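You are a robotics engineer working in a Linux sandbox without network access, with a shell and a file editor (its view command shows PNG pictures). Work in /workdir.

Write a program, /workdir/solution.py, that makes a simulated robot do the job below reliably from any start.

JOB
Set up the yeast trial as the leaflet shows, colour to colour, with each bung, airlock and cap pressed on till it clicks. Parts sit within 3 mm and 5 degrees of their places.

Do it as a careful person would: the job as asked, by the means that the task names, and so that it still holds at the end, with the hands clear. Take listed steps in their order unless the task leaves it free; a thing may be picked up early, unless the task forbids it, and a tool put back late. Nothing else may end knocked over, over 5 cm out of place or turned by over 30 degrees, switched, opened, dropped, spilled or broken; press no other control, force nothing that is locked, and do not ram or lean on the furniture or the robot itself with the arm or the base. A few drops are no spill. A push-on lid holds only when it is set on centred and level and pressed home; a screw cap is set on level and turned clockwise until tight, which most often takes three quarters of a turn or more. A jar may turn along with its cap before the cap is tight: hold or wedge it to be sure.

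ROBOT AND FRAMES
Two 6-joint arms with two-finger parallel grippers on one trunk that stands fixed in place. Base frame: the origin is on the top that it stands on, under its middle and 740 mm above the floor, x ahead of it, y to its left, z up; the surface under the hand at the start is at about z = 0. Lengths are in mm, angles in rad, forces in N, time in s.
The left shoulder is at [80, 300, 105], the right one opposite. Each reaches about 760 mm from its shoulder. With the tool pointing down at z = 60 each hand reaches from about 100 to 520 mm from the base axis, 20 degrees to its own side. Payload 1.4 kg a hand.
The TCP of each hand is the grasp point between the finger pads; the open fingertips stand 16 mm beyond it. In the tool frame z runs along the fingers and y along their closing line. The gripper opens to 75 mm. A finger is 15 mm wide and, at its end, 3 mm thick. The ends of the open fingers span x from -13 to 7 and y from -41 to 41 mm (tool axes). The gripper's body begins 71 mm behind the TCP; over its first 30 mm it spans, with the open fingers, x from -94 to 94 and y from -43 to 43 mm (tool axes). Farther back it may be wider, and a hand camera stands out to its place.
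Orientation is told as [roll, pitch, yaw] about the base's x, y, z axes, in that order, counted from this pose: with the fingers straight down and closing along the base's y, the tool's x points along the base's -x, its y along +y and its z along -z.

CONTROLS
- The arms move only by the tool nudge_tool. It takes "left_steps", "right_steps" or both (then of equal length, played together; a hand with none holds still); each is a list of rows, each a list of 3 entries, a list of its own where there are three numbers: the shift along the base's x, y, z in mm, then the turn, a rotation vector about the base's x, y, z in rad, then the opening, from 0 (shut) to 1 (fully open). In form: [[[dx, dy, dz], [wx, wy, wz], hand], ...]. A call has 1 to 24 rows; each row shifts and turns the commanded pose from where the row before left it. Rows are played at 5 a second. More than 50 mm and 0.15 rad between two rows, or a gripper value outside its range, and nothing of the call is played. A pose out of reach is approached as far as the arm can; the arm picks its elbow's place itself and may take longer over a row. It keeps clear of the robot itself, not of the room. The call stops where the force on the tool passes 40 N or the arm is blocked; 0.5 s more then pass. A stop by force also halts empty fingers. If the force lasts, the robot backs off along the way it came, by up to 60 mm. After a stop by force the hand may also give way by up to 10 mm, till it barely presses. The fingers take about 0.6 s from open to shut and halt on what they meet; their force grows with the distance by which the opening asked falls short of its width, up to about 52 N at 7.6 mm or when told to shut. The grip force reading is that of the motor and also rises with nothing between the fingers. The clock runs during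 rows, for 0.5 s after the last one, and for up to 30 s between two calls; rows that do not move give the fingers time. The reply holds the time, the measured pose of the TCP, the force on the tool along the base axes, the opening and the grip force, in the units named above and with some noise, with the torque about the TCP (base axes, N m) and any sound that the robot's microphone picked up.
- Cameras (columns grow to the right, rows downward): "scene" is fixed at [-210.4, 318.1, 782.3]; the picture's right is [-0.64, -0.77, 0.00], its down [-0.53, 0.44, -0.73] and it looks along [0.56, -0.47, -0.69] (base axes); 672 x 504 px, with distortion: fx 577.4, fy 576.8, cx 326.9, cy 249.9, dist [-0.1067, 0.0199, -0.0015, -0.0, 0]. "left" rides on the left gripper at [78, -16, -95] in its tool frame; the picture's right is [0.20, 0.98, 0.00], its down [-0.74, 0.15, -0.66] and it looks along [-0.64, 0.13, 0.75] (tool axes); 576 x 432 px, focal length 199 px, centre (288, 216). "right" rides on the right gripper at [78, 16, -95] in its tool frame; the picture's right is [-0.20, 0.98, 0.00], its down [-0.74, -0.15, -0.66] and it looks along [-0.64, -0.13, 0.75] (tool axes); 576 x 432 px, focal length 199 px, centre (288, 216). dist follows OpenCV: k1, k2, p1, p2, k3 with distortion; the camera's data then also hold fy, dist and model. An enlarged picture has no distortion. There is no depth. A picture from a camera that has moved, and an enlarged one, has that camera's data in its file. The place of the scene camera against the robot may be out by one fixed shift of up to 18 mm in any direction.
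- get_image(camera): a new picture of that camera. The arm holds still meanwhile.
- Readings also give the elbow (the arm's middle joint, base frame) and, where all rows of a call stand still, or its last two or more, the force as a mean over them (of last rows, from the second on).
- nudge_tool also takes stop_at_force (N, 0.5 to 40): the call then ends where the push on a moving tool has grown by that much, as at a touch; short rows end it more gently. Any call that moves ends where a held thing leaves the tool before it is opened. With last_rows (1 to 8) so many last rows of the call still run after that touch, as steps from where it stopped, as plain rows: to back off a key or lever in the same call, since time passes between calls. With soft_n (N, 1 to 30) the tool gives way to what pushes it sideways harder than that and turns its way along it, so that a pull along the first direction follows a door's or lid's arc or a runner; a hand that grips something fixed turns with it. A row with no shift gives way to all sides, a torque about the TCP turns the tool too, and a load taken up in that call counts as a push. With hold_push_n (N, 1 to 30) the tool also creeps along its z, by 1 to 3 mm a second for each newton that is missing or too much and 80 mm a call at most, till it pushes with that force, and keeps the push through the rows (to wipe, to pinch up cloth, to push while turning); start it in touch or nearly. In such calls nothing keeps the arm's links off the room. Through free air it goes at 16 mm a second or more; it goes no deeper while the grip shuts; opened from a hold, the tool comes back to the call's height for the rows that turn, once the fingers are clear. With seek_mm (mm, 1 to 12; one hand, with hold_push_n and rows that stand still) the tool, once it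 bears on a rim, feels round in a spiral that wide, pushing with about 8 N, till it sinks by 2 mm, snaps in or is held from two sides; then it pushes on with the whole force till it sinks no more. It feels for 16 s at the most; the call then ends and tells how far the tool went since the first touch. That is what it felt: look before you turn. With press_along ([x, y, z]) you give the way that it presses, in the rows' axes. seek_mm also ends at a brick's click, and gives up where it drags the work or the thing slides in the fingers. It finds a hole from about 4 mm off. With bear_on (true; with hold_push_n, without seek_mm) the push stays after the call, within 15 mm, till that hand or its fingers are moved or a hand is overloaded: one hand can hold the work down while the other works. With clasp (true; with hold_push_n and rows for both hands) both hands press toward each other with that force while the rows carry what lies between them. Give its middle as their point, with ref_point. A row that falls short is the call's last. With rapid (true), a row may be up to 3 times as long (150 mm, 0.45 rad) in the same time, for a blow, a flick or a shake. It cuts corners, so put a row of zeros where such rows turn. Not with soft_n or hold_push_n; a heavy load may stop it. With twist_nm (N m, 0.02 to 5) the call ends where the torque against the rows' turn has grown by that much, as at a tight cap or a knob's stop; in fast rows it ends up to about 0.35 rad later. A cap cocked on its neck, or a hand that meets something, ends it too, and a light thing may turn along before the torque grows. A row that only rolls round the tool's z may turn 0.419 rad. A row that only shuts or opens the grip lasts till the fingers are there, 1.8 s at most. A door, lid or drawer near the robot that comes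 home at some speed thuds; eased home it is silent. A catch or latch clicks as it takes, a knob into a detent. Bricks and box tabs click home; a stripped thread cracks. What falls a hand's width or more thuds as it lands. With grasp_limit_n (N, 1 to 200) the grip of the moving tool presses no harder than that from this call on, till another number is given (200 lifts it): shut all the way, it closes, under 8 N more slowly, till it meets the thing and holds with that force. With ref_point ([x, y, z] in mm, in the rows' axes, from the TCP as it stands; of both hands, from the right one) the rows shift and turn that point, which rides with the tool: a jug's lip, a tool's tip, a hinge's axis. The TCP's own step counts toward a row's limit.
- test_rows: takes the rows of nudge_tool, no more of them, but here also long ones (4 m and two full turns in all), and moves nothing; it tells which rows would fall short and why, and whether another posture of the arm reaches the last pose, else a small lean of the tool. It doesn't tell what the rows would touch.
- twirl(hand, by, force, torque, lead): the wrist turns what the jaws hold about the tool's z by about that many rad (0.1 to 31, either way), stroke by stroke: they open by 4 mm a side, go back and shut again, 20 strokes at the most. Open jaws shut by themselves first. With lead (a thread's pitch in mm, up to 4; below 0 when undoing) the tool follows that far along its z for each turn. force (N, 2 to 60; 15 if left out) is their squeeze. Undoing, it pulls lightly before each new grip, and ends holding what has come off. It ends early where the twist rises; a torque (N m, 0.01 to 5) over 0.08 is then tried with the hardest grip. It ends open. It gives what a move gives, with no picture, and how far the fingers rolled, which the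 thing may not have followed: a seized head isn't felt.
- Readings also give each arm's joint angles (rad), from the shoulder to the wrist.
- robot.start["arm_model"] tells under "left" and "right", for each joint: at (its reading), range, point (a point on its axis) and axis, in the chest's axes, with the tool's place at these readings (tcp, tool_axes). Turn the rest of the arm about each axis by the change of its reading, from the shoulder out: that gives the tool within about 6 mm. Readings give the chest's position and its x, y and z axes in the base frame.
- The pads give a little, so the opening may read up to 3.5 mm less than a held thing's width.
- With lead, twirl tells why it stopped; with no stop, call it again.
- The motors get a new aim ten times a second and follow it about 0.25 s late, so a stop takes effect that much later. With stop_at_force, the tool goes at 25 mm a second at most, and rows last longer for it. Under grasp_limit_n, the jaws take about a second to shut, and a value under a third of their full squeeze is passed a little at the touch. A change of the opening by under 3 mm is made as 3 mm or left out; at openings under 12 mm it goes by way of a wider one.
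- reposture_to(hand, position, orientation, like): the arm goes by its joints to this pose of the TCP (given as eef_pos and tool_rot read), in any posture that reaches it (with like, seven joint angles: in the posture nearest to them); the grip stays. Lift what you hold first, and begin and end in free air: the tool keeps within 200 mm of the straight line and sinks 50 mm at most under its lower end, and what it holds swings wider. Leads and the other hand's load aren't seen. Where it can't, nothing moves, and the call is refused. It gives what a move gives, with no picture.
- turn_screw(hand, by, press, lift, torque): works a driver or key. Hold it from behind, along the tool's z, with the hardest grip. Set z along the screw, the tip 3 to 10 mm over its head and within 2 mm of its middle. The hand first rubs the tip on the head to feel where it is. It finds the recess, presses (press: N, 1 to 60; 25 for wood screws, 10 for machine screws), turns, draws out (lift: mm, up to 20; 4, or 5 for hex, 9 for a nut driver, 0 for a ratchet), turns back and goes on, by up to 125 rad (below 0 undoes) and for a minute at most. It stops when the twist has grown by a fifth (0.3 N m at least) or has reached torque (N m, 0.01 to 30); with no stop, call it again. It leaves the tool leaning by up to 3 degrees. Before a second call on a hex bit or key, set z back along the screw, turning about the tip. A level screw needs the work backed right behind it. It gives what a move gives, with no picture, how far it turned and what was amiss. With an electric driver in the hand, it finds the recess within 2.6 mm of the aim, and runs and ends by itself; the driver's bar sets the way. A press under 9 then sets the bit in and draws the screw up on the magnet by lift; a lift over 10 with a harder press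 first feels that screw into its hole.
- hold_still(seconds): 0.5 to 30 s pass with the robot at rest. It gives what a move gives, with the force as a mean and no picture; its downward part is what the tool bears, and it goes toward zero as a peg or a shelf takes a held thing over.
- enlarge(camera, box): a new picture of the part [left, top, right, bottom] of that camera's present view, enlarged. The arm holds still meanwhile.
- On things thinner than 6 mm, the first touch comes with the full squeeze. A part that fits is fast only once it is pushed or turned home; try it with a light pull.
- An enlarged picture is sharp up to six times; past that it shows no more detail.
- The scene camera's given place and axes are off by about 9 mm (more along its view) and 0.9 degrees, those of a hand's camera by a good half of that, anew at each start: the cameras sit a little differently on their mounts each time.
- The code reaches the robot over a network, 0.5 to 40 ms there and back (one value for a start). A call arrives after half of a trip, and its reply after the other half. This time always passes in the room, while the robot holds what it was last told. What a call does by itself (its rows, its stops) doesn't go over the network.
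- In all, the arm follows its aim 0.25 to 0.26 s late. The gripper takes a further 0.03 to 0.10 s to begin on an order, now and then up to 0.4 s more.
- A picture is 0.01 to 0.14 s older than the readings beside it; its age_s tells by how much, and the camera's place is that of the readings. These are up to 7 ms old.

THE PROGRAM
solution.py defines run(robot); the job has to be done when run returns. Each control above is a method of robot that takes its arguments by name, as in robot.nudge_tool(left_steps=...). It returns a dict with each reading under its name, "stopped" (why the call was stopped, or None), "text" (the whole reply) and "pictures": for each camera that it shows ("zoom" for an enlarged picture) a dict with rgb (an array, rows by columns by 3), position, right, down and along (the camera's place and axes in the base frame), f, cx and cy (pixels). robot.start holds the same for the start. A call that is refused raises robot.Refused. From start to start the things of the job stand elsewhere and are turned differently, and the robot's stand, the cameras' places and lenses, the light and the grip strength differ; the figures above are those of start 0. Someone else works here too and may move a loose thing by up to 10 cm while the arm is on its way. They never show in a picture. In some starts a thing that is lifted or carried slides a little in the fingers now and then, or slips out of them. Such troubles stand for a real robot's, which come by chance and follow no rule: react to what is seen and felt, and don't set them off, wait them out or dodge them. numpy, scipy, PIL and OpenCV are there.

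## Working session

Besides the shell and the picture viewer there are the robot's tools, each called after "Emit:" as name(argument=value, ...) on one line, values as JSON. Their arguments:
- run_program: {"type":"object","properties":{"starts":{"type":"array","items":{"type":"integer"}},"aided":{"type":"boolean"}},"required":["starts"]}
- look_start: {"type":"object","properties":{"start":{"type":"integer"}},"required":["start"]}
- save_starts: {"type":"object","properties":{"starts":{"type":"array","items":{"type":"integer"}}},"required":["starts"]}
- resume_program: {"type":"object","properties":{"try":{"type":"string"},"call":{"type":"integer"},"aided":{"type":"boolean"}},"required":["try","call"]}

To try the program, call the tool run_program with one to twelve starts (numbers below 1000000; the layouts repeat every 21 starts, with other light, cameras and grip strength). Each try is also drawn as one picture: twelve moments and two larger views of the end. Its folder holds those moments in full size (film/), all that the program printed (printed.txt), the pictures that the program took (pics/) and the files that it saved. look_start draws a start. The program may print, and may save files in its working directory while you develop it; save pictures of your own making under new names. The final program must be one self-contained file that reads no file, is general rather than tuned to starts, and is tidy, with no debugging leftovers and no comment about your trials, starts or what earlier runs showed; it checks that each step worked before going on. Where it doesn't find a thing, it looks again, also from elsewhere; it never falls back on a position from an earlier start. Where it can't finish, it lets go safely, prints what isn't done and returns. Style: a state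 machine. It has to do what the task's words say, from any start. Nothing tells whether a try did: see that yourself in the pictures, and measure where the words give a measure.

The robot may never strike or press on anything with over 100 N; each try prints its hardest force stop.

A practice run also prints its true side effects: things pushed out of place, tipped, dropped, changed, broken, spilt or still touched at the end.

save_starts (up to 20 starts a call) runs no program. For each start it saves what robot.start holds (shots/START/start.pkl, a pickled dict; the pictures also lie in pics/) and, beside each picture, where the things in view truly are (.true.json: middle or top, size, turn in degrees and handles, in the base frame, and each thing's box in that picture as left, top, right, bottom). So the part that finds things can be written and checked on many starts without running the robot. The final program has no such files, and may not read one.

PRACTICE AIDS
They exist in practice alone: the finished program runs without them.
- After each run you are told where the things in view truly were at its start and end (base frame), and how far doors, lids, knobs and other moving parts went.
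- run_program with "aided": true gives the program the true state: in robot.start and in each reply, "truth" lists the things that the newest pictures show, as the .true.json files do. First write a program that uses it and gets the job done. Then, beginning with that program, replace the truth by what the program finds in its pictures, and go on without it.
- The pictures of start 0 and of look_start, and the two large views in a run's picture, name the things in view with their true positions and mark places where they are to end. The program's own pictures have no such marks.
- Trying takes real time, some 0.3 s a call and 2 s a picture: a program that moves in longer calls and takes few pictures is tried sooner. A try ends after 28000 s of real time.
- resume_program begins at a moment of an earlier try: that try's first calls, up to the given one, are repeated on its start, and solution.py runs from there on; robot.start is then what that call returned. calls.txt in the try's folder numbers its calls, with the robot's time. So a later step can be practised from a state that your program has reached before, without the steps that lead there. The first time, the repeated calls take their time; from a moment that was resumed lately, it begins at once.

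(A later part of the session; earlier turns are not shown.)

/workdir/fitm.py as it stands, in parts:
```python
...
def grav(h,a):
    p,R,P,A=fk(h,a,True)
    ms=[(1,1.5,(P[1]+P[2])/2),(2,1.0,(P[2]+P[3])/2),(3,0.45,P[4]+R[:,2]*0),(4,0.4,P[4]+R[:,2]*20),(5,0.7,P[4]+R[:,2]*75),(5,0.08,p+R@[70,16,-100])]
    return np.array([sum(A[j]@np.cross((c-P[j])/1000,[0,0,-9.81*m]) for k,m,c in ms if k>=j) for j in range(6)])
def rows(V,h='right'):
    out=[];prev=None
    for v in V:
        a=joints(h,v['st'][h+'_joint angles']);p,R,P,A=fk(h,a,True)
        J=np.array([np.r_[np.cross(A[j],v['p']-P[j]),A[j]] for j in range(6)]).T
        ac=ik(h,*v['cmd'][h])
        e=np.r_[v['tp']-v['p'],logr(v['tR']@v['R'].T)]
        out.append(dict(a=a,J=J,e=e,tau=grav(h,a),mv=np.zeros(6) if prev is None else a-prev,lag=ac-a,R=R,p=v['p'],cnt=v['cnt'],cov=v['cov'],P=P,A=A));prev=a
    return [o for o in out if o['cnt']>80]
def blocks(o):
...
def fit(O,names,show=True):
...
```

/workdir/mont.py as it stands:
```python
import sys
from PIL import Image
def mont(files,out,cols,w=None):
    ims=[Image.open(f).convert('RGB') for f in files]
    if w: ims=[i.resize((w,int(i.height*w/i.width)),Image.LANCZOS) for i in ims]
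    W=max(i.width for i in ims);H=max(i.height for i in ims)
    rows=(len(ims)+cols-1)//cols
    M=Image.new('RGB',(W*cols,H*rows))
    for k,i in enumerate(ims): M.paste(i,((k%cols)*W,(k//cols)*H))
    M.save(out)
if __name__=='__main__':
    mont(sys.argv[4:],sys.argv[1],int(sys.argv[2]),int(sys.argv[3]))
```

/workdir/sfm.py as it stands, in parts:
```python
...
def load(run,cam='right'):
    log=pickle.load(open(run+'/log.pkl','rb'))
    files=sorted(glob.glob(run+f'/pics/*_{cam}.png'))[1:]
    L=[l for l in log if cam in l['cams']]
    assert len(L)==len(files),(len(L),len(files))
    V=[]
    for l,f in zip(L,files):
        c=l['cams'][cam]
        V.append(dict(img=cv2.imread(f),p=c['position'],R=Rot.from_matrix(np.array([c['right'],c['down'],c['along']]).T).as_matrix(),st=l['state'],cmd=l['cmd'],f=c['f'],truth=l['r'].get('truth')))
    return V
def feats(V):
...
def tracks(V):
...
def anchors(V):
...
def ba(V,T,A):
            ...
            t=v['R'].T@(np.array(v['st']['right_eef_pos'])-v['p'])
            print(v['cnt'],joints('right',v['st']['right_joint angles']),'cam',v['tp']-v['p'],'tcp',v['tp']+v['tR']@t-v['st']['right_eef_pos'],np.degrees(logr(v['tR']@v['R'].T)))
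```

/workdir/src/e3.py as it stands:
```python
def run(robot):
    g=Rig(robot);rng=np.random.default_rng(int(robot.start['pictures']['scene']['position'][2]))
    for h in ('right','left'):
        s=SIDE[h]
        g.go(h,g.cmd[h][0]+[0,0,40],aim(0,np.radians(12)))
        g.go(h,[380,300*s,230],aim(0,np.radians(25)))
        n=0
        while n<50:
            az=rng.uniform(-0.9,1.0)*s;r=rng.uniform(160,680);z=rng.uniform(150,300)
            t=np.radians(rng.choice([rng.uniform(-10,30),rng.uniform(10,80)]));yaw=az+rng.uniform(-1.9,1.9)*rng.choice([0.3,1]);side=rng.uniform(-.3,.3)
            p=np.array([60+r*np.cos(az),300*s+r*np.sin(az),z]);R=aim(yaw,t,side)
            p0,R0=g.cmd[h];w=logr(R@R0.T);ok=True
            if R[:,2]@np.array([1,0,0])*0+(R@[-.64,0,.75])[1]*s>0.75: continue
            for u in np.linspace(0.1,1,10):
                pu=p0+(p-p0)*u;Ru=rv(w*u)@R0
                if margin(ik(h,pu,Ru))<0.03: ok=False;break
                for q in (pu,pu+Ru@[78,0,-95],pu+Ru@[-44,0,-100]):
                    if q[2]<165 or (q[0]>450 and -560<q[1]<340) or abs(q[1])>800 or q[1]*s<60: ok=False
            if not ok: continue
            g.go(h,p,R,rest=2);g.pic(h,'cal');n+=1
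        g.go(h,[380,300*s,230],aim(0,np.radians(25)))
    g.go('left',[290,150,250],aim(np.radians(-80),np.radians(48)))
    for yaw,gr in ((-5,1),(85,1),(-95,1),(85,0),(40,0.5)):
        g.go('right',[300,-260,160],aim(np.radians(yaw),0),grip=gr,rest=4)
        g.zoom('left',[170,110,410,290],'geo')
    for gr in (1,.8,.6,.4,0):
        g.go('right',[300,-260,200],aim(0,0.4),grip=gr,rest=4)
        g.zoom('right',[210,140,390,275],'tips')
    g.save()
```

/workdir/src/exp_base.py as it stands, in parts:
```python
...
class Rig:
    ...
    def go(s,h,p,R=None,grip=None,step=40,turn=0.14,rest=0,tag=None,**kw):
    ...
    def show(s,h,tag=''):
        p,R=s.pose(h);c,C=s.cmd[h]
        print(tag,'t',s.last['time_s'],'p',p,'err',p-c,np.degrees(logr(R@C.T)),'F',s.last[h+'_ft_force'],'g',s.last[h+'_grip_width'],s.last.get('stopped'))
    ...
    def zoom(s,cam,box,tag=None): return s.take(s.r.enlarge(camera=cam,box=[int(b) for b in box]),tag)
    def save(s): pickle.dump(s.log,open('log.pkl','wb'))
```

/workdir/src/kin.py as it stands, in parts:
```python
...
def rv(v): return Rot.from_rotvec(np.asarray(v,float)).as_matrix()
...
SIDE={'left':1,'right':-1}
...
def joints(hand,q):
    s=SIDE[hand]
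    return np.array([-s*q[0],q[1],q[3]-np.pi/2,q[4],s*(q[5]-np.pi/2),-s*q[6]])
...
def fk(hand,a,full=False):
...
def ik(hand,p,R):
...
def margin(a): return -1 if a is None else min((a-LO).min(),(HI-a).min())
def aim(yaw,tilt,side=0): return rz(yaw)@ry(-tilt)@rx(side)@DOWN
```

View /workdir/tmp/a.png

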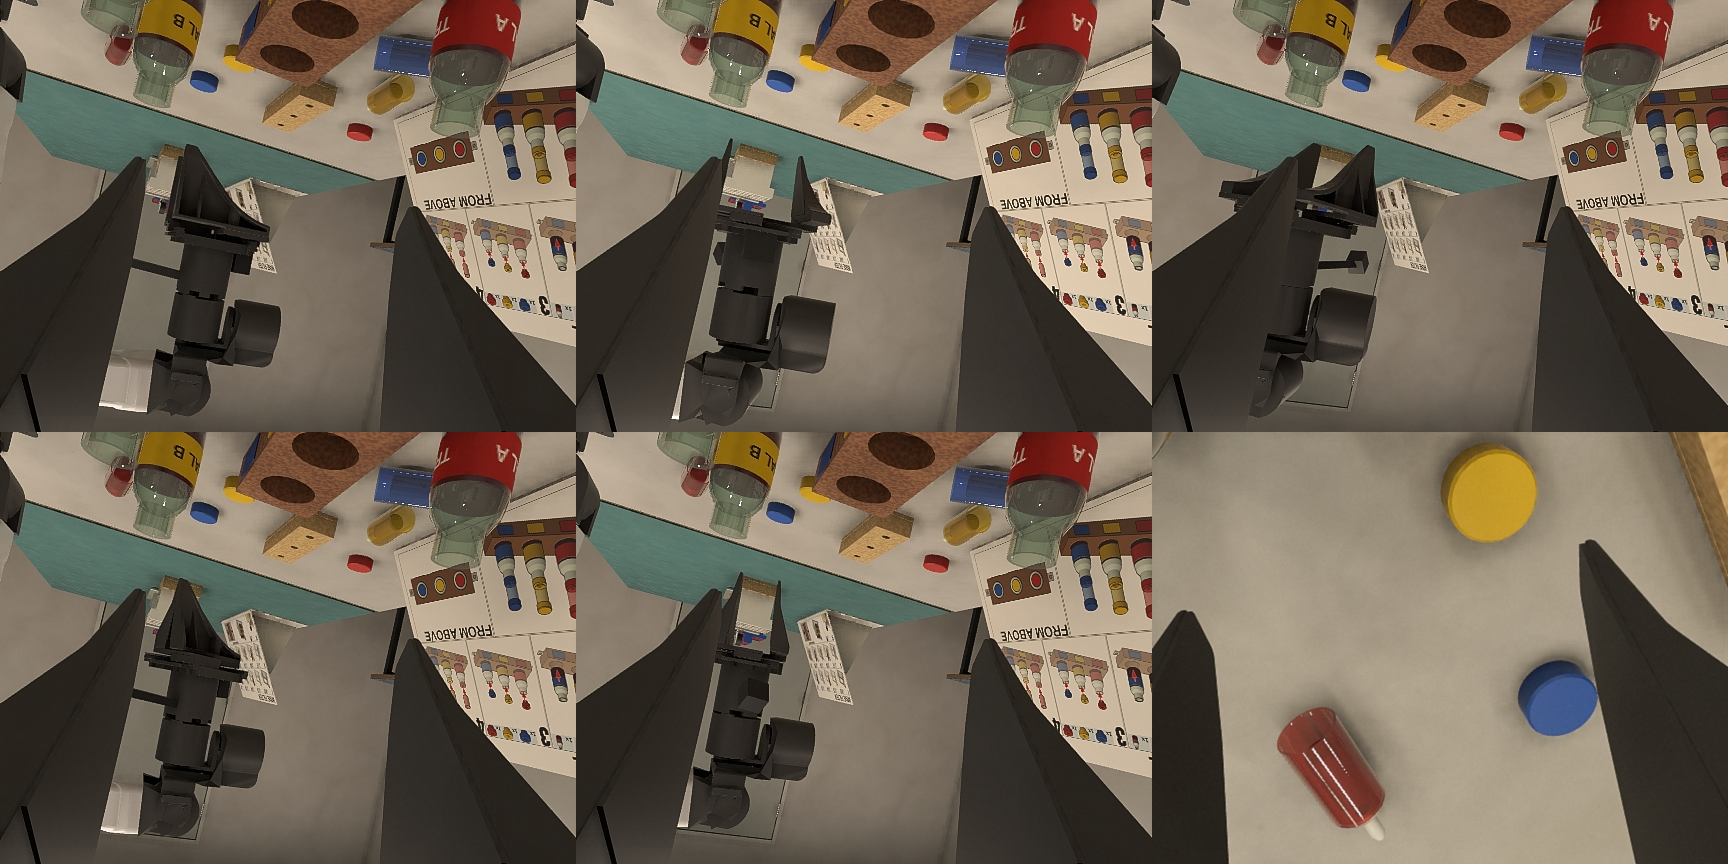

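```bash
cd /workdir; cat > sfm2.py <<'E'
from sfm import *
for run in sys.argv[1:]:
    V=[]
    for h in ('right','left'):
        W=load(run,h)
        for v in W: v['h']=h
        feats(W);V+=W
    T=tracks(V);print(len(T));A=anchors(V)
    P,R,cnt,X,cov=ba(V,T,A)
    for v,p,r,c,s in zip(V,P,R,cnt,cov): v.update(tp=p,tR=r,cnt=c,cov=s);[v.pop(k) for k in('img','d')]
    pickle.dump((V,X),open(run+'/sfm.pkl','wb'))
E
export OMP_NUM_THREADS=1 OPENBLAS_NUM_THREADS=1; (python3 sfm2.py runs/005_start2 runs/005_start12 & python3 sfm2.py runs/005_start14 runs/005_start17; wait)
cat > fit2.py <<'E'
from fitm import *
for h in ('right','left'):
  for run in sys.argv[1:]:
    V,X=pickle.load(open(run+'/sfm.pkl','rb'));O=rows([v for v in V if v['h']==h],h);O=[o for o in O if o['cov'][:3].max()<1.0];print(h,run,len(O))
    base=['off','mount_p','mount_r','base_p','base_r','scale']
    fit(O,base+['comp','lash_g','lash_m'])
E
python3 fit2.py runs/005_start*
```

```text
1952
med 0.2227863463028618 inl 0.9051670898236465 anch 38 0.24912526484203307 K [-0.1  -0.03]
2092
med 0.25199897928222265 inl 0.8816008893829905 anch 63 0.41152928900473396 K [-0.02 -0.01]
3042
med 0.26540744282867124 inl 0.8659348791317217 anch 41 0.3081999823388602 K [-0.01 -0.03]
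2145
med 0.29672303902056885 inl 0.8426829268292683 anch 45 0.4599408069402674 K [0.02 0.01]
right runs/005_start12 31
['off', 'mount_p', 'mount_r', 'base_p', 'base_r', 'scale', 'comp', 'lash_g', 'lash_m'] rms [0.41 0.34 0.49] [0.08 0.13 0.1 ]
     off [-0.27 -0.13  0.7  -0.07  0.24 -3.89]     mount_p [-2.25 -2.19  4.85]     mount_r [ 0.44 -0.05  1.49]     base_p [-1.01  2.16 -2.31]     base_r [-0.31 -0.63]     scale [-0.13]     comp [ 0.09 -0.13  0.25  0.41 -0.56]     lash_g [-0.04  0.1   0.1 ]     lash_m [-0.06 -0.1  -0.02 -0.03 -0.1  -0.08]
right runs/005_start14 48
['off', 'mount_p', 'mount_r', 'base_p', 'base_r', 'scale', 'comp', 'lash_g', 'lash_m'] rms [0.42 0.89 0.59] [0.24 0.17 0.13]
     off [-0.29 -0.08 -1.5   1.92  0.    4.15]     mount_p [-9.93  1.47  5.53]     mount_r [ 0.04 -0.03 -0.72]     base_p [ 9.39  0.61 -4.88]     base_r [-0.03 -1.04]     scale [0.02]     comp [0.09 0.28 0.05 0.7  1.11]     lash_g [ 0.61  0.03 -0.13]     lash_m [-0.05 -0.05 -0.    0.06 -0.07 -0.08]
right runs/005_start17 45
['off', 'mount_p', 'mount_r', 'base_p', 'base_r', 'scale', 'comp', 'lash_g', 'lash_m'] rms [0.5  1.13 0.42] [0.14 0.3  0.25]
     off [-0.09  0.44 -1.15 -0.27  0.42 -1.01]     mount_p [-1.3   0.25 12.35]     mount_r [ 0.4  -0.1   0.62]     base_p [-5.53 -0.   -7.  ]     base_r [-0.09 -1.46]     scale [0.04]     comp [0.04 0.06 0.19 0.42 0.61]     lash_g [-0.27  0.05 -0.02]     lash_m [-0.05  0.04  0.05 -0.02 -0.1  -0.1 ]
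right runs/005_start2 46
['off', 'mount_p', 'mount_r', 'base_p', 'base_r', 'scale', 'comp', 'lash_g', 'lash_m'] rms [0.39 0.43 0.45] [0.1  0.11 0.11]
     off [-0.43  0.72 -1.37 -1.86  1.37 -4.55]     mount_p [-9.04 -1.51  7.11]     mount_r [ 0.22  0.01 -2.15]     base_p [13.04  4.66 -5.  ]     base_r [-0.48 -1.22]     scale [-0.06]     comp [ 0.06  0.19 -0.04  0.29 -1.35]     lash_g [5.36 0.09 0.09]     lash_m [-0.02 -0.02  0.01  0.02 -0.07 -0.09]
left runs/005_start12 39
['off', 'mount_p', 'mount_r', 'base_p', 'base_r', 'scale', 'comp', 'lash_g', 'lash_m'] rms [0.62 0.5  0.57] [0.09 0.13 0.13]
     off [ 0.71  0.21 -0.9  -0.51 -2.64  0.93]     mount_p [-2.02 -0.06  2.05]     mount_r [-0.65  0.01  2.44]     base_p [-0.52  0.17 -3.66]     base_r [-0.05 -0.95]     scale [-0.31]     comp [ 0.05  0.16  0.13  1.18 -0.98]     lash_g [-0.   -0.05  0.17]     lash_m [-0.03 -0.02 -0.05 -0.02 -0.09 -0.08]
left runs/005_start14 44
['off', 'mount_p', 'mount_r', 'base_p', 'base_r', 'scale', 'comp', 'lash_g', 'lash_m'] rms [0.48 0.54 0.69] [0.07 0.09 0.1 ]
     off [-0.37  0.88 -1.3   2.12  0.6  -0.9 ]     mount_p [ 4.47  0.24 -0.04]     mount_r [0.41 0.3  0.67]     base_p [ 3.83  1.8  -4.34]     base_r [-0.13 -1.8 ]     scale [-0.14]     comp [ 0.05  0.19  0.04  0.07 -0.39]     lash_g [-0.75  0.08 -0.02]     lash_m [-0.01 -0.02 -0.02  0.   -0.09 -0.07]
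left runs/005_start17 32
['off', 'mount_p', 'mount_r', 'base_p', 'base_r', 'scale', 'comp', 'lash_g', 'lash_m'] rms [0.7  0.5  0.71] [0.07 0.11 0.1 ]
     off [ 0.13 -0.37 -1.32  1.5  -0.54 -3.51]     mount_p [-0.51 -2.32  2.49]     mount_r [-0.29 -0.32  1.48]     base_p [ 8.98  2.83 -7.02]     base_r [ 0.06 -1.2 ]     scale [0.26]     comp [0.09 0.2  0.19 0.97 0.54]     lash_g [ 1.54  0.06 -0.01]     lash_m [-0.06 -0.1  -0.04 -0.03 -0.06 -0.08]
left runs/005_start2 11
['off', 'mount_p', 'mount_r', 'base_p', 'base_r', 'scale', 'comp', 'lash_g', 'lash_m'] rms [0.53 0.43 0.32] [0.05 0.07 0.08]
     off [ 0.68  0.3  -1.5   1.74 -1.95 -1.39]     mount_p [-1.51 -0.22 -3.28]     mount_r [ 0.55 -0.14 -0.76]     base_p [10.    6.82 -6.25]     base_r [-0.06 -0.65]     scale [0.21]     comp [ 0.07  0.13 -0.03  0.29  0.05]     lash_g [1.74 0.15 0.19]     lash_m [ 0.02 -0.02  0.06 -0.02 -0.09 -0.03]
```

```bash
cd /workdir; cat > fit3.py <<'E'
from fitm import *
def rfit(O,names):
    W=np.array([1/.5]*3+[1/np.radians(.08)]*3)
    A=np.concatenate([np.hstack([blocks(o)[n] for n in names])*W[:,None] for o in O]);b=np.concatenate([o['e']*W for o in O]);w=np.ones(len(b))
    for it in range(20):
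        x=np.linalg.solve(A.T@(A*w[:,None])+np.eye(A.shape[1])/9,A.T@(b*w));r=b-A@x;w=np.repeat(1/(1+(r.reshape(-1,6)**2).mean(1)/2),6)
    k=0
    for n in names:
        m=blocks(O[0])[n].shape[1];print('  ',n,x[k:k+m],end='');k+=m
    print()
    return r.reshape(-1,6)/W
for h in ('right','left'):
  for run in sys.argv[1:]:
    V,X=pickle.load(open(run+'/sfm.pkl','rb'));O=rows([v for v in V if v['h']==h],h);O=[o for o in O if o['cov'][:3].max()<1.0];print(h,run,len(O))
    r=rfit(O,['off','mount_p','mount_r','base_p','base_r','scale','comp','lash_m'])
    print('   med',np.median(abs(r),0)*[1,1,1,57,57,57])
    for o,e in zip(O,r):
        if np.linalg.norm(e[:3])>2 or np.linalg.norm(e[3:])>0.007: print('      ',o['cnt'],e*[1,1,1,57,57,57],'dq',np.degrees(np.linalg.solve(o['J'],e)),'a',o['a'],'tau',o['tau'][1:])
E
python3 fit3.py runs/005_start*
```

```text
right runs/005_start12 31
   off [-0.29 -0.09  0.66 -0.11  0.26 -3.7 ]   mount_p [-1.99 -2.56  4.96]   mount_r [ 0.44 -0.07  1.29]   base_p [-1.    2.14 -2.03]   base_r [-0.32 -0.6 ]   scale [-0.15]   comp [ 0.08 -0.12  0.24  0.81  1.41]   lash_m [-0.05 -0.07 -0.02 -0.04 -0.1  -0.08]
   med [0.2  0.22 0.31 0.04 0.05 0.08]
       143 [-1.21  0.01  0.49 -0.01 -0.46 -0.05] dq [ 0.03 -0.51  0.02  0.02 -0.08  0.03] a [ 0.01 -0.83  0.53  0.91  0.26 -0.03] tau [-0.48  5.96  1.42 -0.1  -0.02]
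       131 [ 0.01 -0.86  0.56  0.17 -0.33 -0.2 ] dq [-0.13 -0.38  0.06 -0.03 -0.13  0.  ] a [ 0.78 -0.76  0.6   1.17 -1.01  1.04] tau [-0.33  5.68  0.82  0.43 -0.02]
right runs/005_start14 48
   off [-0.34  0.22 -0.8   2.66 -0.03  4.36]   mount_p [-9.8   1.22  5.96]   mount_r [ 0.02 -0.17 -0.99]   base_p [ 9.29  0.58 -4.73]   base_r [-0.02 -1.01]   scale [0.02]   comp [0.05 0.13 0.14 0.73 1.39]   lash_m [-0.07 -0.02  0.02  0.02 -0.08 -0.07]
   med [0.14 0.24 0.24 0.03 0.05 0.05]
       143 [-0.25  0.65  1.23 -0.27 -0.44 -0.1 ] dq [-0.17 -0.5   0.02 -0.34  0.18  0.38] a [-0.97 -0.81  0.62  0.82  1.2  -0.55] tau [-0.47  5.9   1.13 -0.34 -0.02]
       134 [-1.15  5.68 -1.84  1.96 -1.14  0.73] dq [ 3.69  0.2  -0.29  3.79 -1.72  6.34] a [ 0.63 -1.09  0.66  1.11 -1.15  0.69] tau [-2.47  5.27  1.13  0.36 -0.02]
       307 [-1.3  -0.46 -0.39 -0.18 -0.36 -0.19] dq [-0.43 -0.52  0.18 -0.06  0.16 -0.21] a [-0.18 -0.96  0.45  1.   -0.06 -0.09] tau [-1.76  5.42  1.58  0.02 -0.  ]
right runs/005_start17 45
   off [-0.03  0.37 -0.42 -1.11  0.23 -0.73]   mount_p [-1.   -0.35 12.53]   mount_r [ 0.25 -0.16  0.38]   base_p [-5.71  0.29 -4.5 ]   base_r [-0.07 -1.52]   scale [0.04]   comp [0.04 0.04 0.25 0.87 0.36]   lash_m [-0.05  0.01  0.   -0.04 -0.1  -0.09]
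   med [0.18 0.25 0.25 0.02 0.05 0.09]
       146 [-1.08 -0.67  0.19  0.07 -0.51 -0.04] dq [-0.38 -0.51  0.01  0.17  0.28 -0.27] a [ 0.14 -0.93  0.57  0.98  0.74 -0.34] tau [-1.32  5.67  1.3  -0.25 -0.02]
       247 [ 0.21  2.5   0.38 -0.5  -0.39  0.52] dq [ 4.4  -0.61  0.12 -0.54 -3.68  1.28] a [-0.58 -1.09  0.54  0.92  0.35 -0.09] tau [-2.4   5.35  1.64 -0.08 -0.02]
       213 [-0.29 -7.88 -0.01 -0.81  1.93 -1.39] dq [-6.64 -0.74  0.15 -0.62  4.73 -3.88] a [ 1.03 -0.93  0.48  1.19 -0.85  0.54] tau [-1.8   5.23  1.18  0.3  -0.01]
right runs/005_start2 46
   off [-0.41  0.77 -0.47  3.13  1.36 -4.32]   mount_p [-8.61 -1.99  7.22]   mount_r [ 0.22  0.04 -2.37]   base_p [13.28  4.72 -3.56]   base_r [-0.47 -1.26]   scale [-0.09]   comp [0.04 0.09 0.11 0.7  0.6 ]   lash_m [-0.03 -0.01  0.    0.01 -0.09 -0.09]
   med [0.17 0.3  0.29 0.05 0.04 0.08]
       217 [-1.06 -0.54  0.88 -0.11 -0.46  0.01] dq [-0.06 -0.44 -0.1   0.08 -0.02 -0.16] a [ 0.09 -0.9   0.58  0.89 -0.1   0.12] tau [-0.9   5.96  1.49  0.02 -0.01]
       230 [-1.02 -0.    0.2   0.01 -0.52  0.16] dq [-0.11 -0.63  0.09  0.03  0.26 -0.1 ] a [-0.05 -1.03  0.78  0.76  0.2  -0.18] tau [-1.31  6.19  1.54 -0.06 -0.01]
       168 [-0.62 -0.79  0.55  0.32 -0.3   0.09] dq [-0.17 -0.44 -0.06  0.04  0.23 -0.13] a [ 0.74 -0.95  0.59  0.99 -0.22 -0.02] tau [-1.37  5.76  1.41  0.08  0.  ]
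       93 [-1.53 -1.04  0.07 -0.57 -0.44  0.12] dq [-0.62 -0.68  0.19 -0.41  0.46 -0.79] a [-0.3  -1.02  0.49  1.02 -0.41  0.1 ] tau [-2.14  5.31  1.53  0.11 -0.  ]
left runs/005_start12 39
   off [ 0.75  0.17 -0.16 -0.88 -2.64  0.95]   mount_p [-1.77 -0.32  2.04]   mount_r [-0.65  0.02  2.47]   base_p [-0.55  0.11 -2.43]   base_r [-0.08 -0.92]   scale [-0.26]   comp [0.03 0.09 0.23 0.87 1.42]   lash_m [-0.04 -0.02 -0.02 -0.03 -0.08 -0.09]
   med [0.22 0.27 0.3  0.04 0.03 0.08]
       118 [-2.95  2.06  1.06 -0.32 -0.5  -0.35] dq [ 1.31 -0.98 -0.09 -0.06 -1.53  0.84] a [-0.43 -1.01  0.47  0.99  0.69 -0.2 ] tau [-2.17  5.24  1.47 -0.18 -0.02]
       388 [ 0.07  0.01  1.67 -0.02 -0.54  0.16] dq [ 0.18 -0.27 -0.28  0.05 -0.11 -0.08] a [ 0.21 -0.82  0.69  0.94  0.32 -0.35] tau [-0.31  6.09  1.18 -0.14 -0.01]
       319 [-0.74 -0.19  1.08  0.36 -0.5   0.2 ] dq [ 0.02 -0.55 -0.14  0.08  0.2  -0.04] a [ 0.51 -1.06  0.79  0.82  0.01 -0.09] tau [-1.55  6.11  1.52 -0.   -0.  ]
left runs/005_start14 44
   off [-0.38  0.86 -0.73  1.17  0.61 -0.43]   mount_p [ 4.4  -0.62  0.15]   mount_r [0.42 0.28 0.2 ]   base_p [ 3.68  1.72 -3.44]   base_r [-0.14 -1.79]   scale [-0.12]   comp [ 0.04  0.13  0.1   0.55 -0.73]   lash_m [-0.   -0.02 -0.02 -0.   -0.09 -0.07]
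   med [0.32 0.2  0.32 0.04 0.04 0.07]
       314 [ 0.27 -0.9   0.85  0.11 -0.41  0.05] dq [-0.47 -0.19 -0.18  0.05  0.3  -0.44] a [ 0.31 -0.78  0.55  1.15  0.24 -0.38] tau [-0.4   5.73  1.03 -0.1  -0.  ]
       145 [ 0.73 -2.35  0.92  0.03  0.03 -0.08] dq [-0.35  0.24 -0.59  0.36  0.22 -0.16] a [ 0.21  0.48 -0.71  0.98 -0.1   0.3 ] tau [10.04  5.98  1.28  0.02 -0.02]
       218 [-0.71  0.28  0.23 -0.13 -0.36 -0.14] dq [ 0.21 -0.4   0.07 -0.18 -0.3   0.21] a [-0.34 -1.03  0.47  1.08  0.66 -0.43] tau [-2.4   5.11  1.44 -0.19 -0.  ]
left runs/005_start17 32
   off [ 0.14 -0.34 -1.17  2.93 -0.54 -3.51]   mount_p [-0.14 -2.36  2.48]   mount_r [-0.29 -0.34  1.49]   base_p [ 9.    2.78 -6.41]   base_r [ 0.07 -1.17]   scale [0.26]   comp [0.08 0.19 0.19 1.15 0.86]   lash_m [-0.06 -0.09 -0.04 -0.03 -0.08 -0.09]
   med [0.38 0.29 0.4  0.04 0.05 0.06]
       232 [-1.75  0.52  1.21 -0.04  0.08  0.08] dq [ 0.19 -0.21 -0.13  0.39 -0.09  0.07] a [ 0.07 -0.23  0.11  1.06  0.54 -0.42] tau [ 3.88  5.89  0.96 -0.25 -0.02]
       222 [-1.48  0.17  2.63 -0.08 -0.02 -0.12] dq [ 0.15 -0.18 -0.42  0.58 -0.27  0.08] a [ 0.31 -0.06  0.11  0.53  0.27 -0.33] tau [ 6.15  6.64  1.46 -0.09  0.  ]
       187 [ 1.8   0.66  1.22 -0.01  0.14  0.1 ] dq [-0.49  0.44 -0.38 -0.22  0.52 -0.39] a [ 0.94 -0.71  0.69  0.74 -0.66  0.3 ] tau [0.62 6.32 1.23 0.24 0.  ]
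left runs/005_start2 11
   off [ 0.74  0.19 -0.86  3.02 -1.92 -1.47]   mount_p [-1.61 -0.17 -2.68]   mount_r [ 0.55 -0.24 -0.67]   base_p [ 9.11  6.83 -3.86]   base_r [-0.04 -0.48]   scale [0.15]   comp [0.06 0.1  0.04 0.78 1.26]   lash_m [ 0.04 -0.    0.07  0.01 -0.1  -0.05]
   med [0.37 0.13 0.16 0.01 0.04 0.06]
```

```bash
cd /workdir; cat > geo.py <<'E'
from fitm import *
import cv2,glob
run='runs/005_start14'
V,X=pickle.load(open(run+'/sfm.pkl','rb'));names=['off','mount_p','mount_r','base_p','base_r','comp']
def rfit(O):
    W=np.array([1/.5]*3+[1/np.radians(.08)]*3)
    A=np.concatenate([np.hstack([blocks(o)[n] for n in names])*W[:,None] for o in O]);b=np.concatenate([o['e']*W for o in O]);w=np.ones(len(b))
    pr=np.ones(A.shape[1])/9;pr[9:12]=4
    for it in range(20):
        x=np.linalg.solve(A.T@(A*w[:,None])+np.diag(pr),A.T@(b*w));r=b-A@x;w=np.repeat(1/(1+(r.reshape(-1,6)**2).mean(1)/2),6)
    return x
TH={h:rfit([o for o in rows([v for v in V if v['h']==h],h) if o['cov'][:3].max()<1]) for h in SIDE}
def true(h,st):
    x=TH[h];a=joints(h,st[h+'_joint angles']);a2=a+np.radians(x[:6]+np.r_[0,x[17:22]]*grav(h,a));p,R,P,A=fk(h,a2,True)
    B=rv(np.radians(np.r_[x[15:17],0]));f=lambda q:(q-P[0])@B.T+P[0]+x[12:15]
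    return f(p),B@R,f(P)
log=pickle.load(open(run+'/log.pkl','rb'));L=[l for l in log if l['tag']=='geo'];F=sorted(glob.glob(run+'/pics/*zoom.png'))
out=[]
for l,f in list(zip(L,F))[:5]:
    c=l['cams']['zoom'];st=l['state'];Rc=np.array([c['right'],c['down'],c['along']]).T;x=TH['left']
    p0,R0=fk('left',joints('left',st['left_joint angles']));p1,R1,_=true('left',st);D=R1@R0.T
    Rc=D@Rc;pc=p1+D@(c['position']-p0)+Rc@x[6:9];Rc=Rc@rv(np.radians(x[9:12]))
    p,R,P=true('right',st);img=cv2.imread(f);img=(255*(img/255.)**0.55).astype(np.uint8)
    # rectify onto the plane through the roll axis facing the camera, in tool axes
    v=R.T@(pc-p);ax=0 if abs(v[1])>abs(v[0]) else 1
    S=3;u,w=np.meshgrid(np.arange(-150*S,150*S)/S,np.arange(-290*S,30*S)/S);Q=np.zeros(u.shape+(3,));Q[...,ax]=u;Q[...,2]=w
    if ax==1: Q[...,0]=-30
    C=((Q@R.T+p)-pc)@Rc;m=C[...,:2]/C[...,2:]*c['f']+[c['cx']-.5,c['cy']-.5]
    o=cv2.remap(img,m[...,0].astype('f4'),m[...,1].astype('f4'),cv2.INTER_CUBIC)
    for k in range(-140,150,20): cv2.line(o,((k+150)*S,0),((k+150)*S,o.shape[0]),(0,255,255) if k==0 else (0,140,0),1);cv2.putText(o,str(k),((k+150)*S-14,14),0,.45,(0,0,255),1)
    for k in range(-280,30,20): cv2.line(o,(0,(k+290)*S),(o.shape[1],(k+290)*S),(0,255,255) if k==0 else (0,140,0),1);cv2.putText(o,str(k),(0,(k+290)*S),0,.45,(0,0,255),1)
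    print('xy'[ax],v,st['right_grip_width']);out.append(o)
cv2.imwrite('tmp/a.png',np.hstack(out[:2]));cv2.imwrite('tmp/b.png',np.hstack(out[2:4]))
E
python3 geo.py
```

```text
x [127.23 515.73 -98.41] 75.0
y [-516.25  135.91 -106.02] 75.0
y [-427.29 -322.01 -106.46] 75.0
y [421.07 325.44 -97.54] 0.0
y [529.48 -66.77 -98.32] 38.0
```

View /workdir/tmp/a.png

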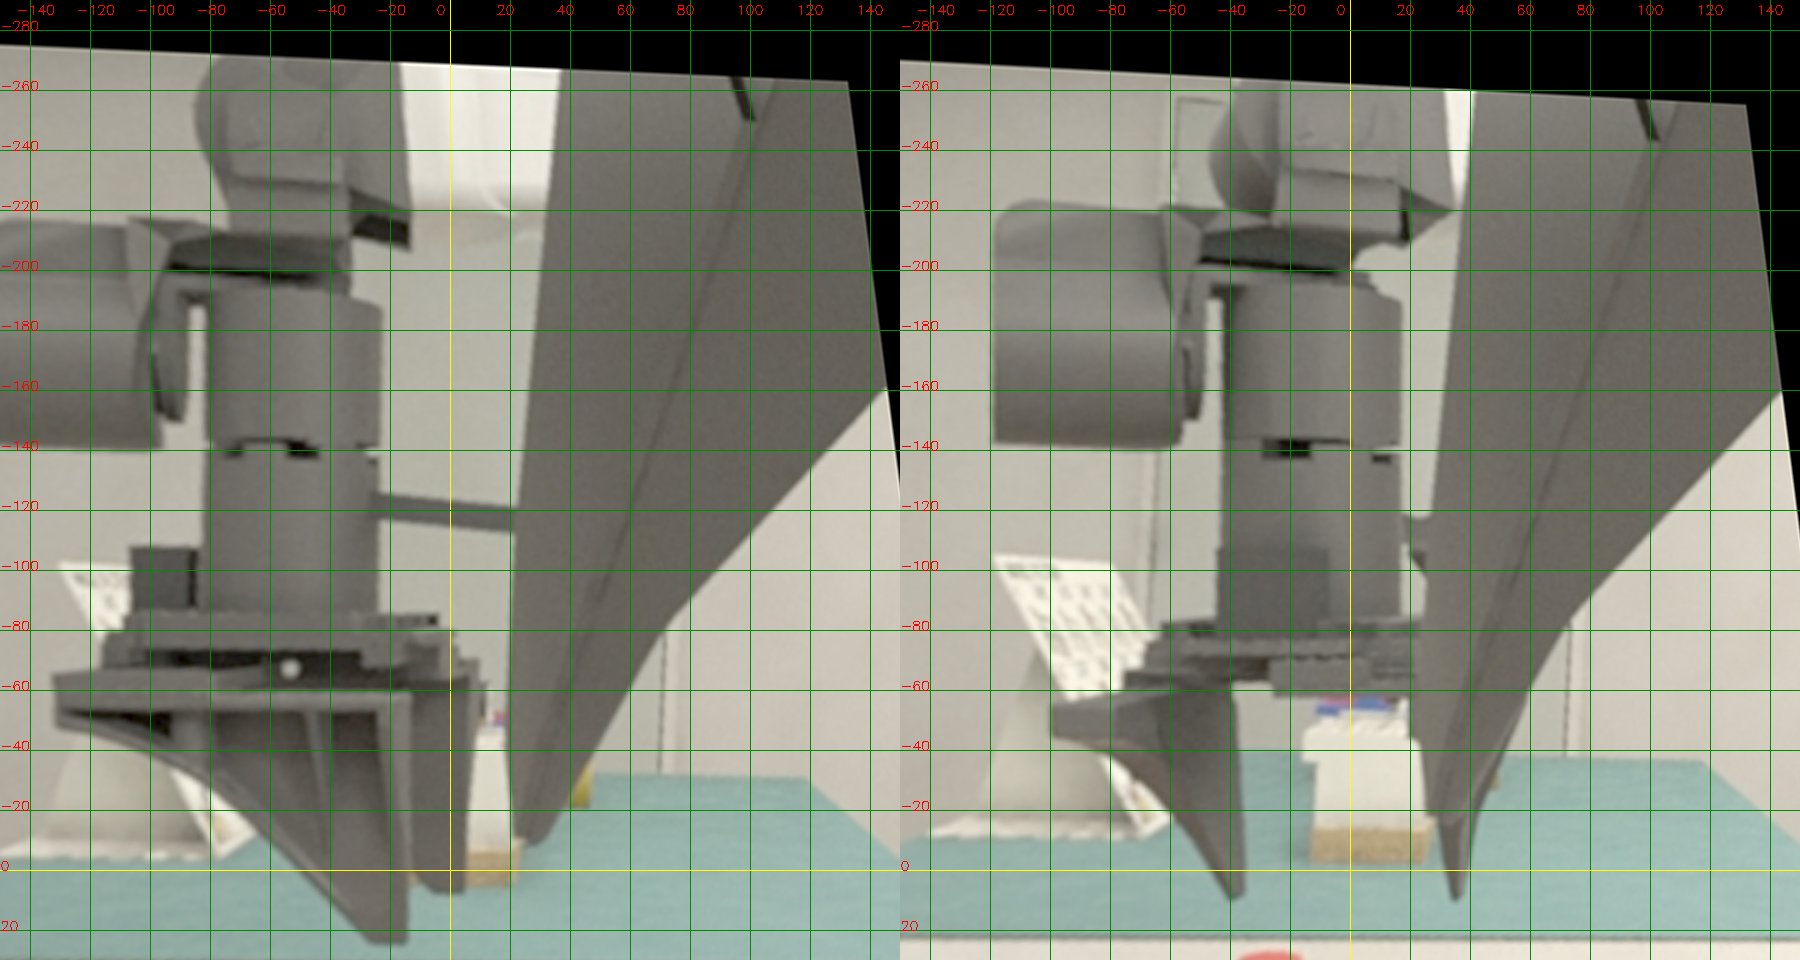

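View /workdir/tmp/b.png

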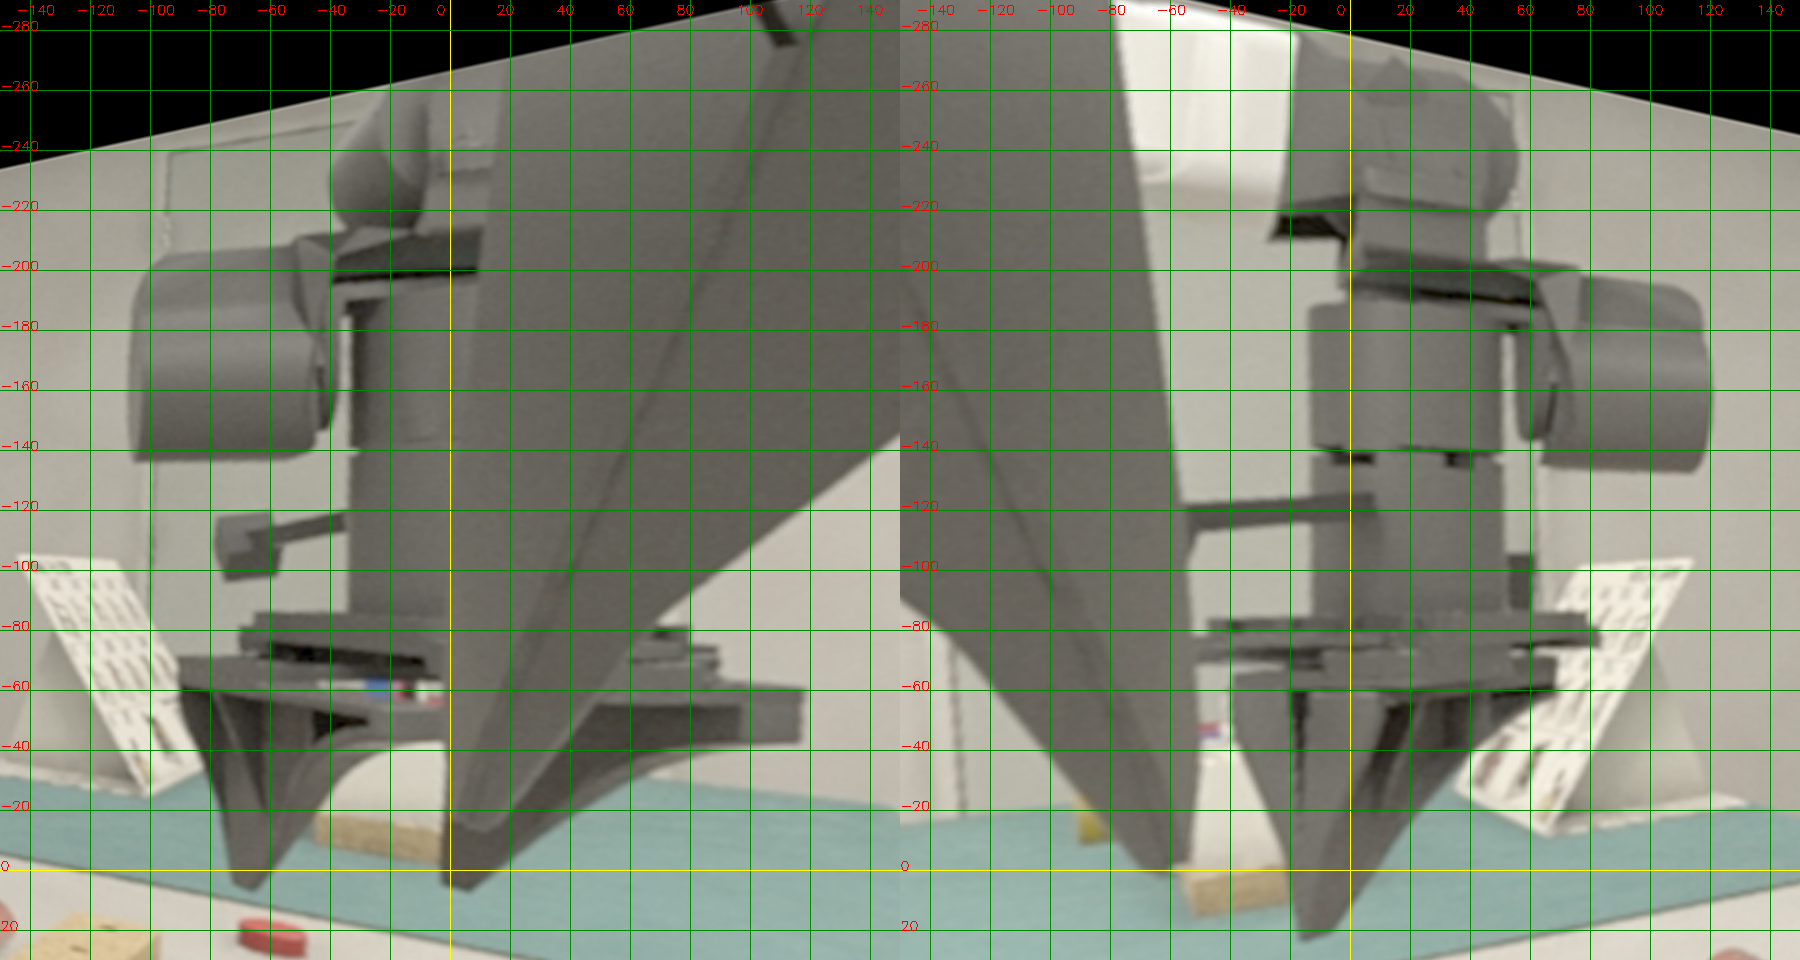

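```bash
cd /workdir; cat > src/e4.py <<'E'
def run(robot):
    g=Rig(robot);h='right';sc=robot.start['pictures']['scene']
    def zoom_at(X,half,tag):
        c=np.array([sc['right'],sc['down'],sc['along']])@(np.array(X,float)-sc['position']);u=c[:2]/c[2];u=u*(1-0.1067*(u@u))*sc['f']+[sc['cx'],sc['cy']];r=half/c[2]*sc['f']
        g.zoom('scene',[max(0,u[0]-r*4/3),max(0,u[1]-r),min(672,u[0]+r*4/3),min(504,u[1]+r)],tag)
    for X,hf in (([296,-161,64],75),([249,87,14],30),([228,-286,17],50),([492,-248,8],30),([450,-490,14],70),([375,-185,20],130)): zoom_at(X,hf,'part')
    g.go(h,g.cmd[h][0]+[0,0,40],aim(0,np.radians(12)))
    g.go(h,[380,-300,230],aim(0,np.radians(25)))
    p=np.array([380,-150,240.])
    for ax in (1,0):
        best=None
        for sg in (1,-1):
          for an in np.linspace(0,6.28,100):
            v=sc['position']-p+[0,0,-40];v/=np.linalg.norm(v);b=np.cross(v,[0,0,1]);b/=np.linalg.norm(b);z=rv(v*an)@b
            R=np.array([np.cross(sg*v,z),sg*v,z]).T if ax==1 else np.array([sg*v,np.cross(z,sg*v),z]).T
            m=margin(ik(h,p,R))
            if z[2]<-.2 and (best is None or m>best[0]): best=(m,R)
        print(best[0])
        for gr in (1,0.5,0):
            g.go(h,p,best[1],grip=gr,rest=6);g.show(h);zoom_at(p+best[1]@[-20,0,-50],95,'geo')
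        g.go(h,[380,-300,230],aim(0,np.radians(25)))
    g.save()
E
cat src/kin.py src/exp_base.py src/e4.py > solution.py; d=runs/005_start2; python3 mont.py tmp/a.png 5 400 $(ls $d/pics/*zoom.png | tail -5)
```

```text
(no output)
```

Emit:
run_program(starts=[14])

```text
start 14: the program ran to its end; ended at 25 s after 22 calls; force stops 0; side effects: none; picture: runs/006_start14/film.png
truly, at the start (base frame, mm): red trial bottle middle [296.0, -161.0, 64.0], turned 119.0 degrees; yellow trial bottle middle [655.0, 77.0, 64.0], turned 174.0 degrees; blue trial bottle middle [534.0, 64.0, 64.0], turned 16.0 degrees; red bung middle [249.0, 87.0, 14.0], turned -175.0 degrees; red airlock middle [517.0, -496.0, 17.0], turned 91.0 degrees; red dust cap middle [383.0, -691.0, 8.0], turned -47.0 degrees; yellow bung middle [368.0, 51.0, 14.0], turned -174.0 degrees; yellow airlock middle [203.0, -571.0, 17.0], turned 147.0 degrees; yellow dust cap middle [111.0, -434.0, 8.0], turned -124.0 degrees; blue bung middle [391.0, 172.0, 14.0], turned 131.0 degrees; blue airlock middle [228.0, -286.0, 17.0], turned 118.0 degrees; blue dust cap middle [492.0, -248.0, 8.0], turned 13.0 degrees; airlock stand middle [450.0, -490.0, 14.0], turned -90.0 degrees; leaflet middle [657.0, -204.0, 133.0], turned -85.0 degrees
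truly, at the end (base frame, mm): red trial bottle middle [296.0, -161.0, 64.0], turned 119.0 degrees; yellow trial bottle middle [655.0, 77.0, 64.0], turned 174.0 degrees; blue trial bottle middle [534.0, 64.0, 64.0], turned 16.0 degrees; red bung middle [249.0, 87.0, 14.0], turned -175.0 degrees; red airlock middle [517.0, -496.0, 17.0], turned 91.0 degrees; red dust cap middle [383.0, -691.0, 8.0], turned -47.0 degrees; yellow bung middle [368.0, 51.0, 14.0], turned -174.0 degrees; yellow dust cap middle [111.0, -434.0, 8.0], turned -124.0 degrees; blue bung middle [391.0, 172.0, 14.0], turned 131.0 degrees; blue airlock middle [228.0, -286.0, 17.0], turned 118.0 degrees; blue dust cap middle [492.0, -248.0, 8.0], turned 13.0 degrees; airlock stand middle [450.0, -490.0, 14.0], turned -90.0 degrees; leaflet middle [657.0, -204.0, 133.0], turned -85.0 degrees
0.6395348550274935
 t 5.4 p [ 379.8 -149.7  239.6] err [-0.2  0.3 -0.4] [-0.5   0.72 -0.72] F [1.5, -0.6, -0.2] g 75.0 None
 t 7.6 p [ 380.2 -149.6  239.3] err [ 0.2  0.4 -0.7] [-0.39  0.64 -0.46] F [-2.2, 0.7, -2.3] g 38.0 None
 t 9.9 p [ 380.3 -149.5  239.7] err [ 0.3  0.5 -0.3] [-0.42  0.5  -0.44] F [-1.1, 0.1, -0.3] g 0.0 None
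0.6635203852912102
 t 17.0 p [ 380.8 -151.5  238.3] err [ 0.8 -1.5 -1.7] [ 0.12  0.86 -0.45] F [-0.2, 0.2, 1.1] g 75.0 None
 t 19.2 p [ 380.6 -151.2  238.4] err [ 0.6 -1.2 -1.6] [ 0.12  0.86 -0.45] F [0.1, 0.2, 0.6] g 38.0 None
 t 21.4 p [ 380.9 -151.4  238. ] err [ 0.9 -1.4 -2. ] [ 0.12  0.86 -0.45] F [-0.4, -0.1, 1.1] g 0.0 None
```

View /workdir/tmp/a.png

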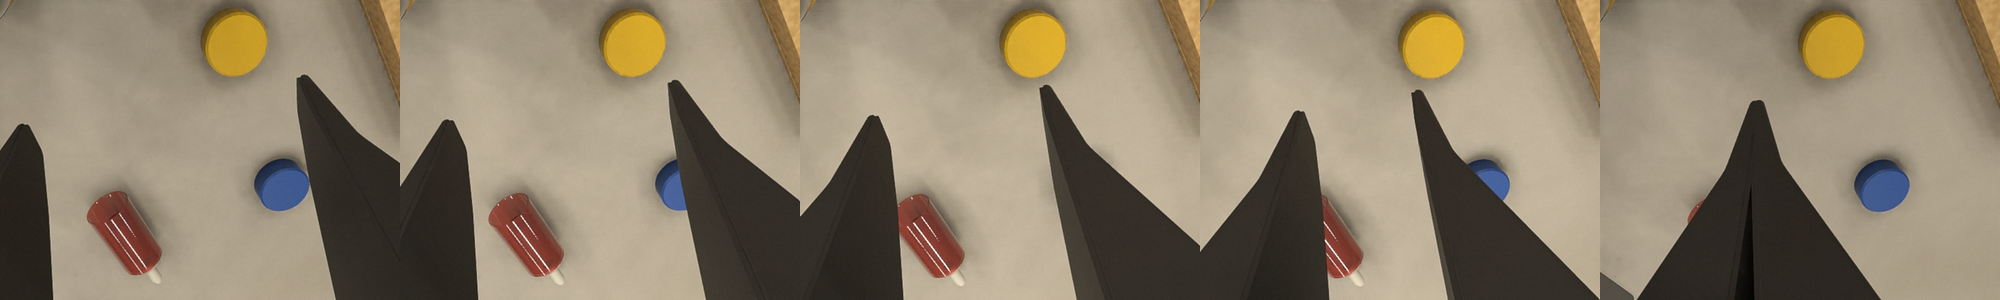

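```bash
cd /workdir; cat > geo2.py <<'E'
from fitm import *
import cv2,glob
run='runs/006_start14'
log=pickle.load(open(run+'/log.pkl','rb'));L=[l for l in log if l['tag']=='geo'];F=sorted(glob.glob(run+'/pics/*zoom.png'))[6:]
out=[]
for l,f in zip(L,F):
    c=l['cams']['zoom'];st=l['state'];Rc=np.array([c['right'],c['down'],c['along']]).T;pc=c['position']
    p,R=fk('right',joints('right',st['right_joint angles']));img=cv2.imread(f);img=(255*(img/255.)**0.55).astype(np.uint8)
    v=R.T@(pc-p);ax=0 if abs(v[1])>abs(v[0]) else 1
    S=3;u,w=np.meshgrid(np.arange(-140*S,120*S)/S,np.arange(-150*S,40*S)/S);Q=np.zeros(u.shape+(3,));Q[...,ax]=u;Q[...,2]=w
    C=((Q@R.T+p)-pc)@Rc;m=C[...,:2]/C[...,2:]*c['f']+[c['cx']-.5,c['cy']-.5]
    o=cv2.remap(img,m[...,0].astype('f4'),m[...,1].astype('f4'),cv2.INTER_CUBIC)
    for k in range(-140,120,20): cv2.line(o,((k+140)*S,0),((k+140)*S,o.shape[0]),(0,255,255) if k==0 else (0,140,0),1);cv2.putText(o,str(k),((k+140)*S-14,14),0,.45,(0,0,255),1)
    for k in range(-140,40,20): cv2.line(o,(0,(k+150)*S),(o.shape[1],(k+150)*S),(0,255,255) if k==0 else (0,140,0),1);cv2.putText(o,str(k),(0,(k+150)*S),0,.45,(0,0,255),1)
    print('xy'[ax],v,st['right_grip_width']);out.append(o)
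cv2.imwrite('tmp/a.png',np.vstack([np.hstack([out[0],out[2]]),np.hstack([out[3],out[5]])]))
E
python3 geo2.py;  d=runs/006_start14; python3 mont.py tmp/b.png 3 0 $(ls $d/pics/*zoom.png | head -6)
```

```text
x [-17.4  925.93 -30.65] 75.0
x [-21.66 926.77 -28.38] 38.0
x [-22.47 926.62 -28.44] 0.0
y [-928.44  -23.56  -13.92] 75.0
y [-927.89  -24.15  -12.71] 38.0
y [-928.91  -22.58  -14.49] 0.0
```

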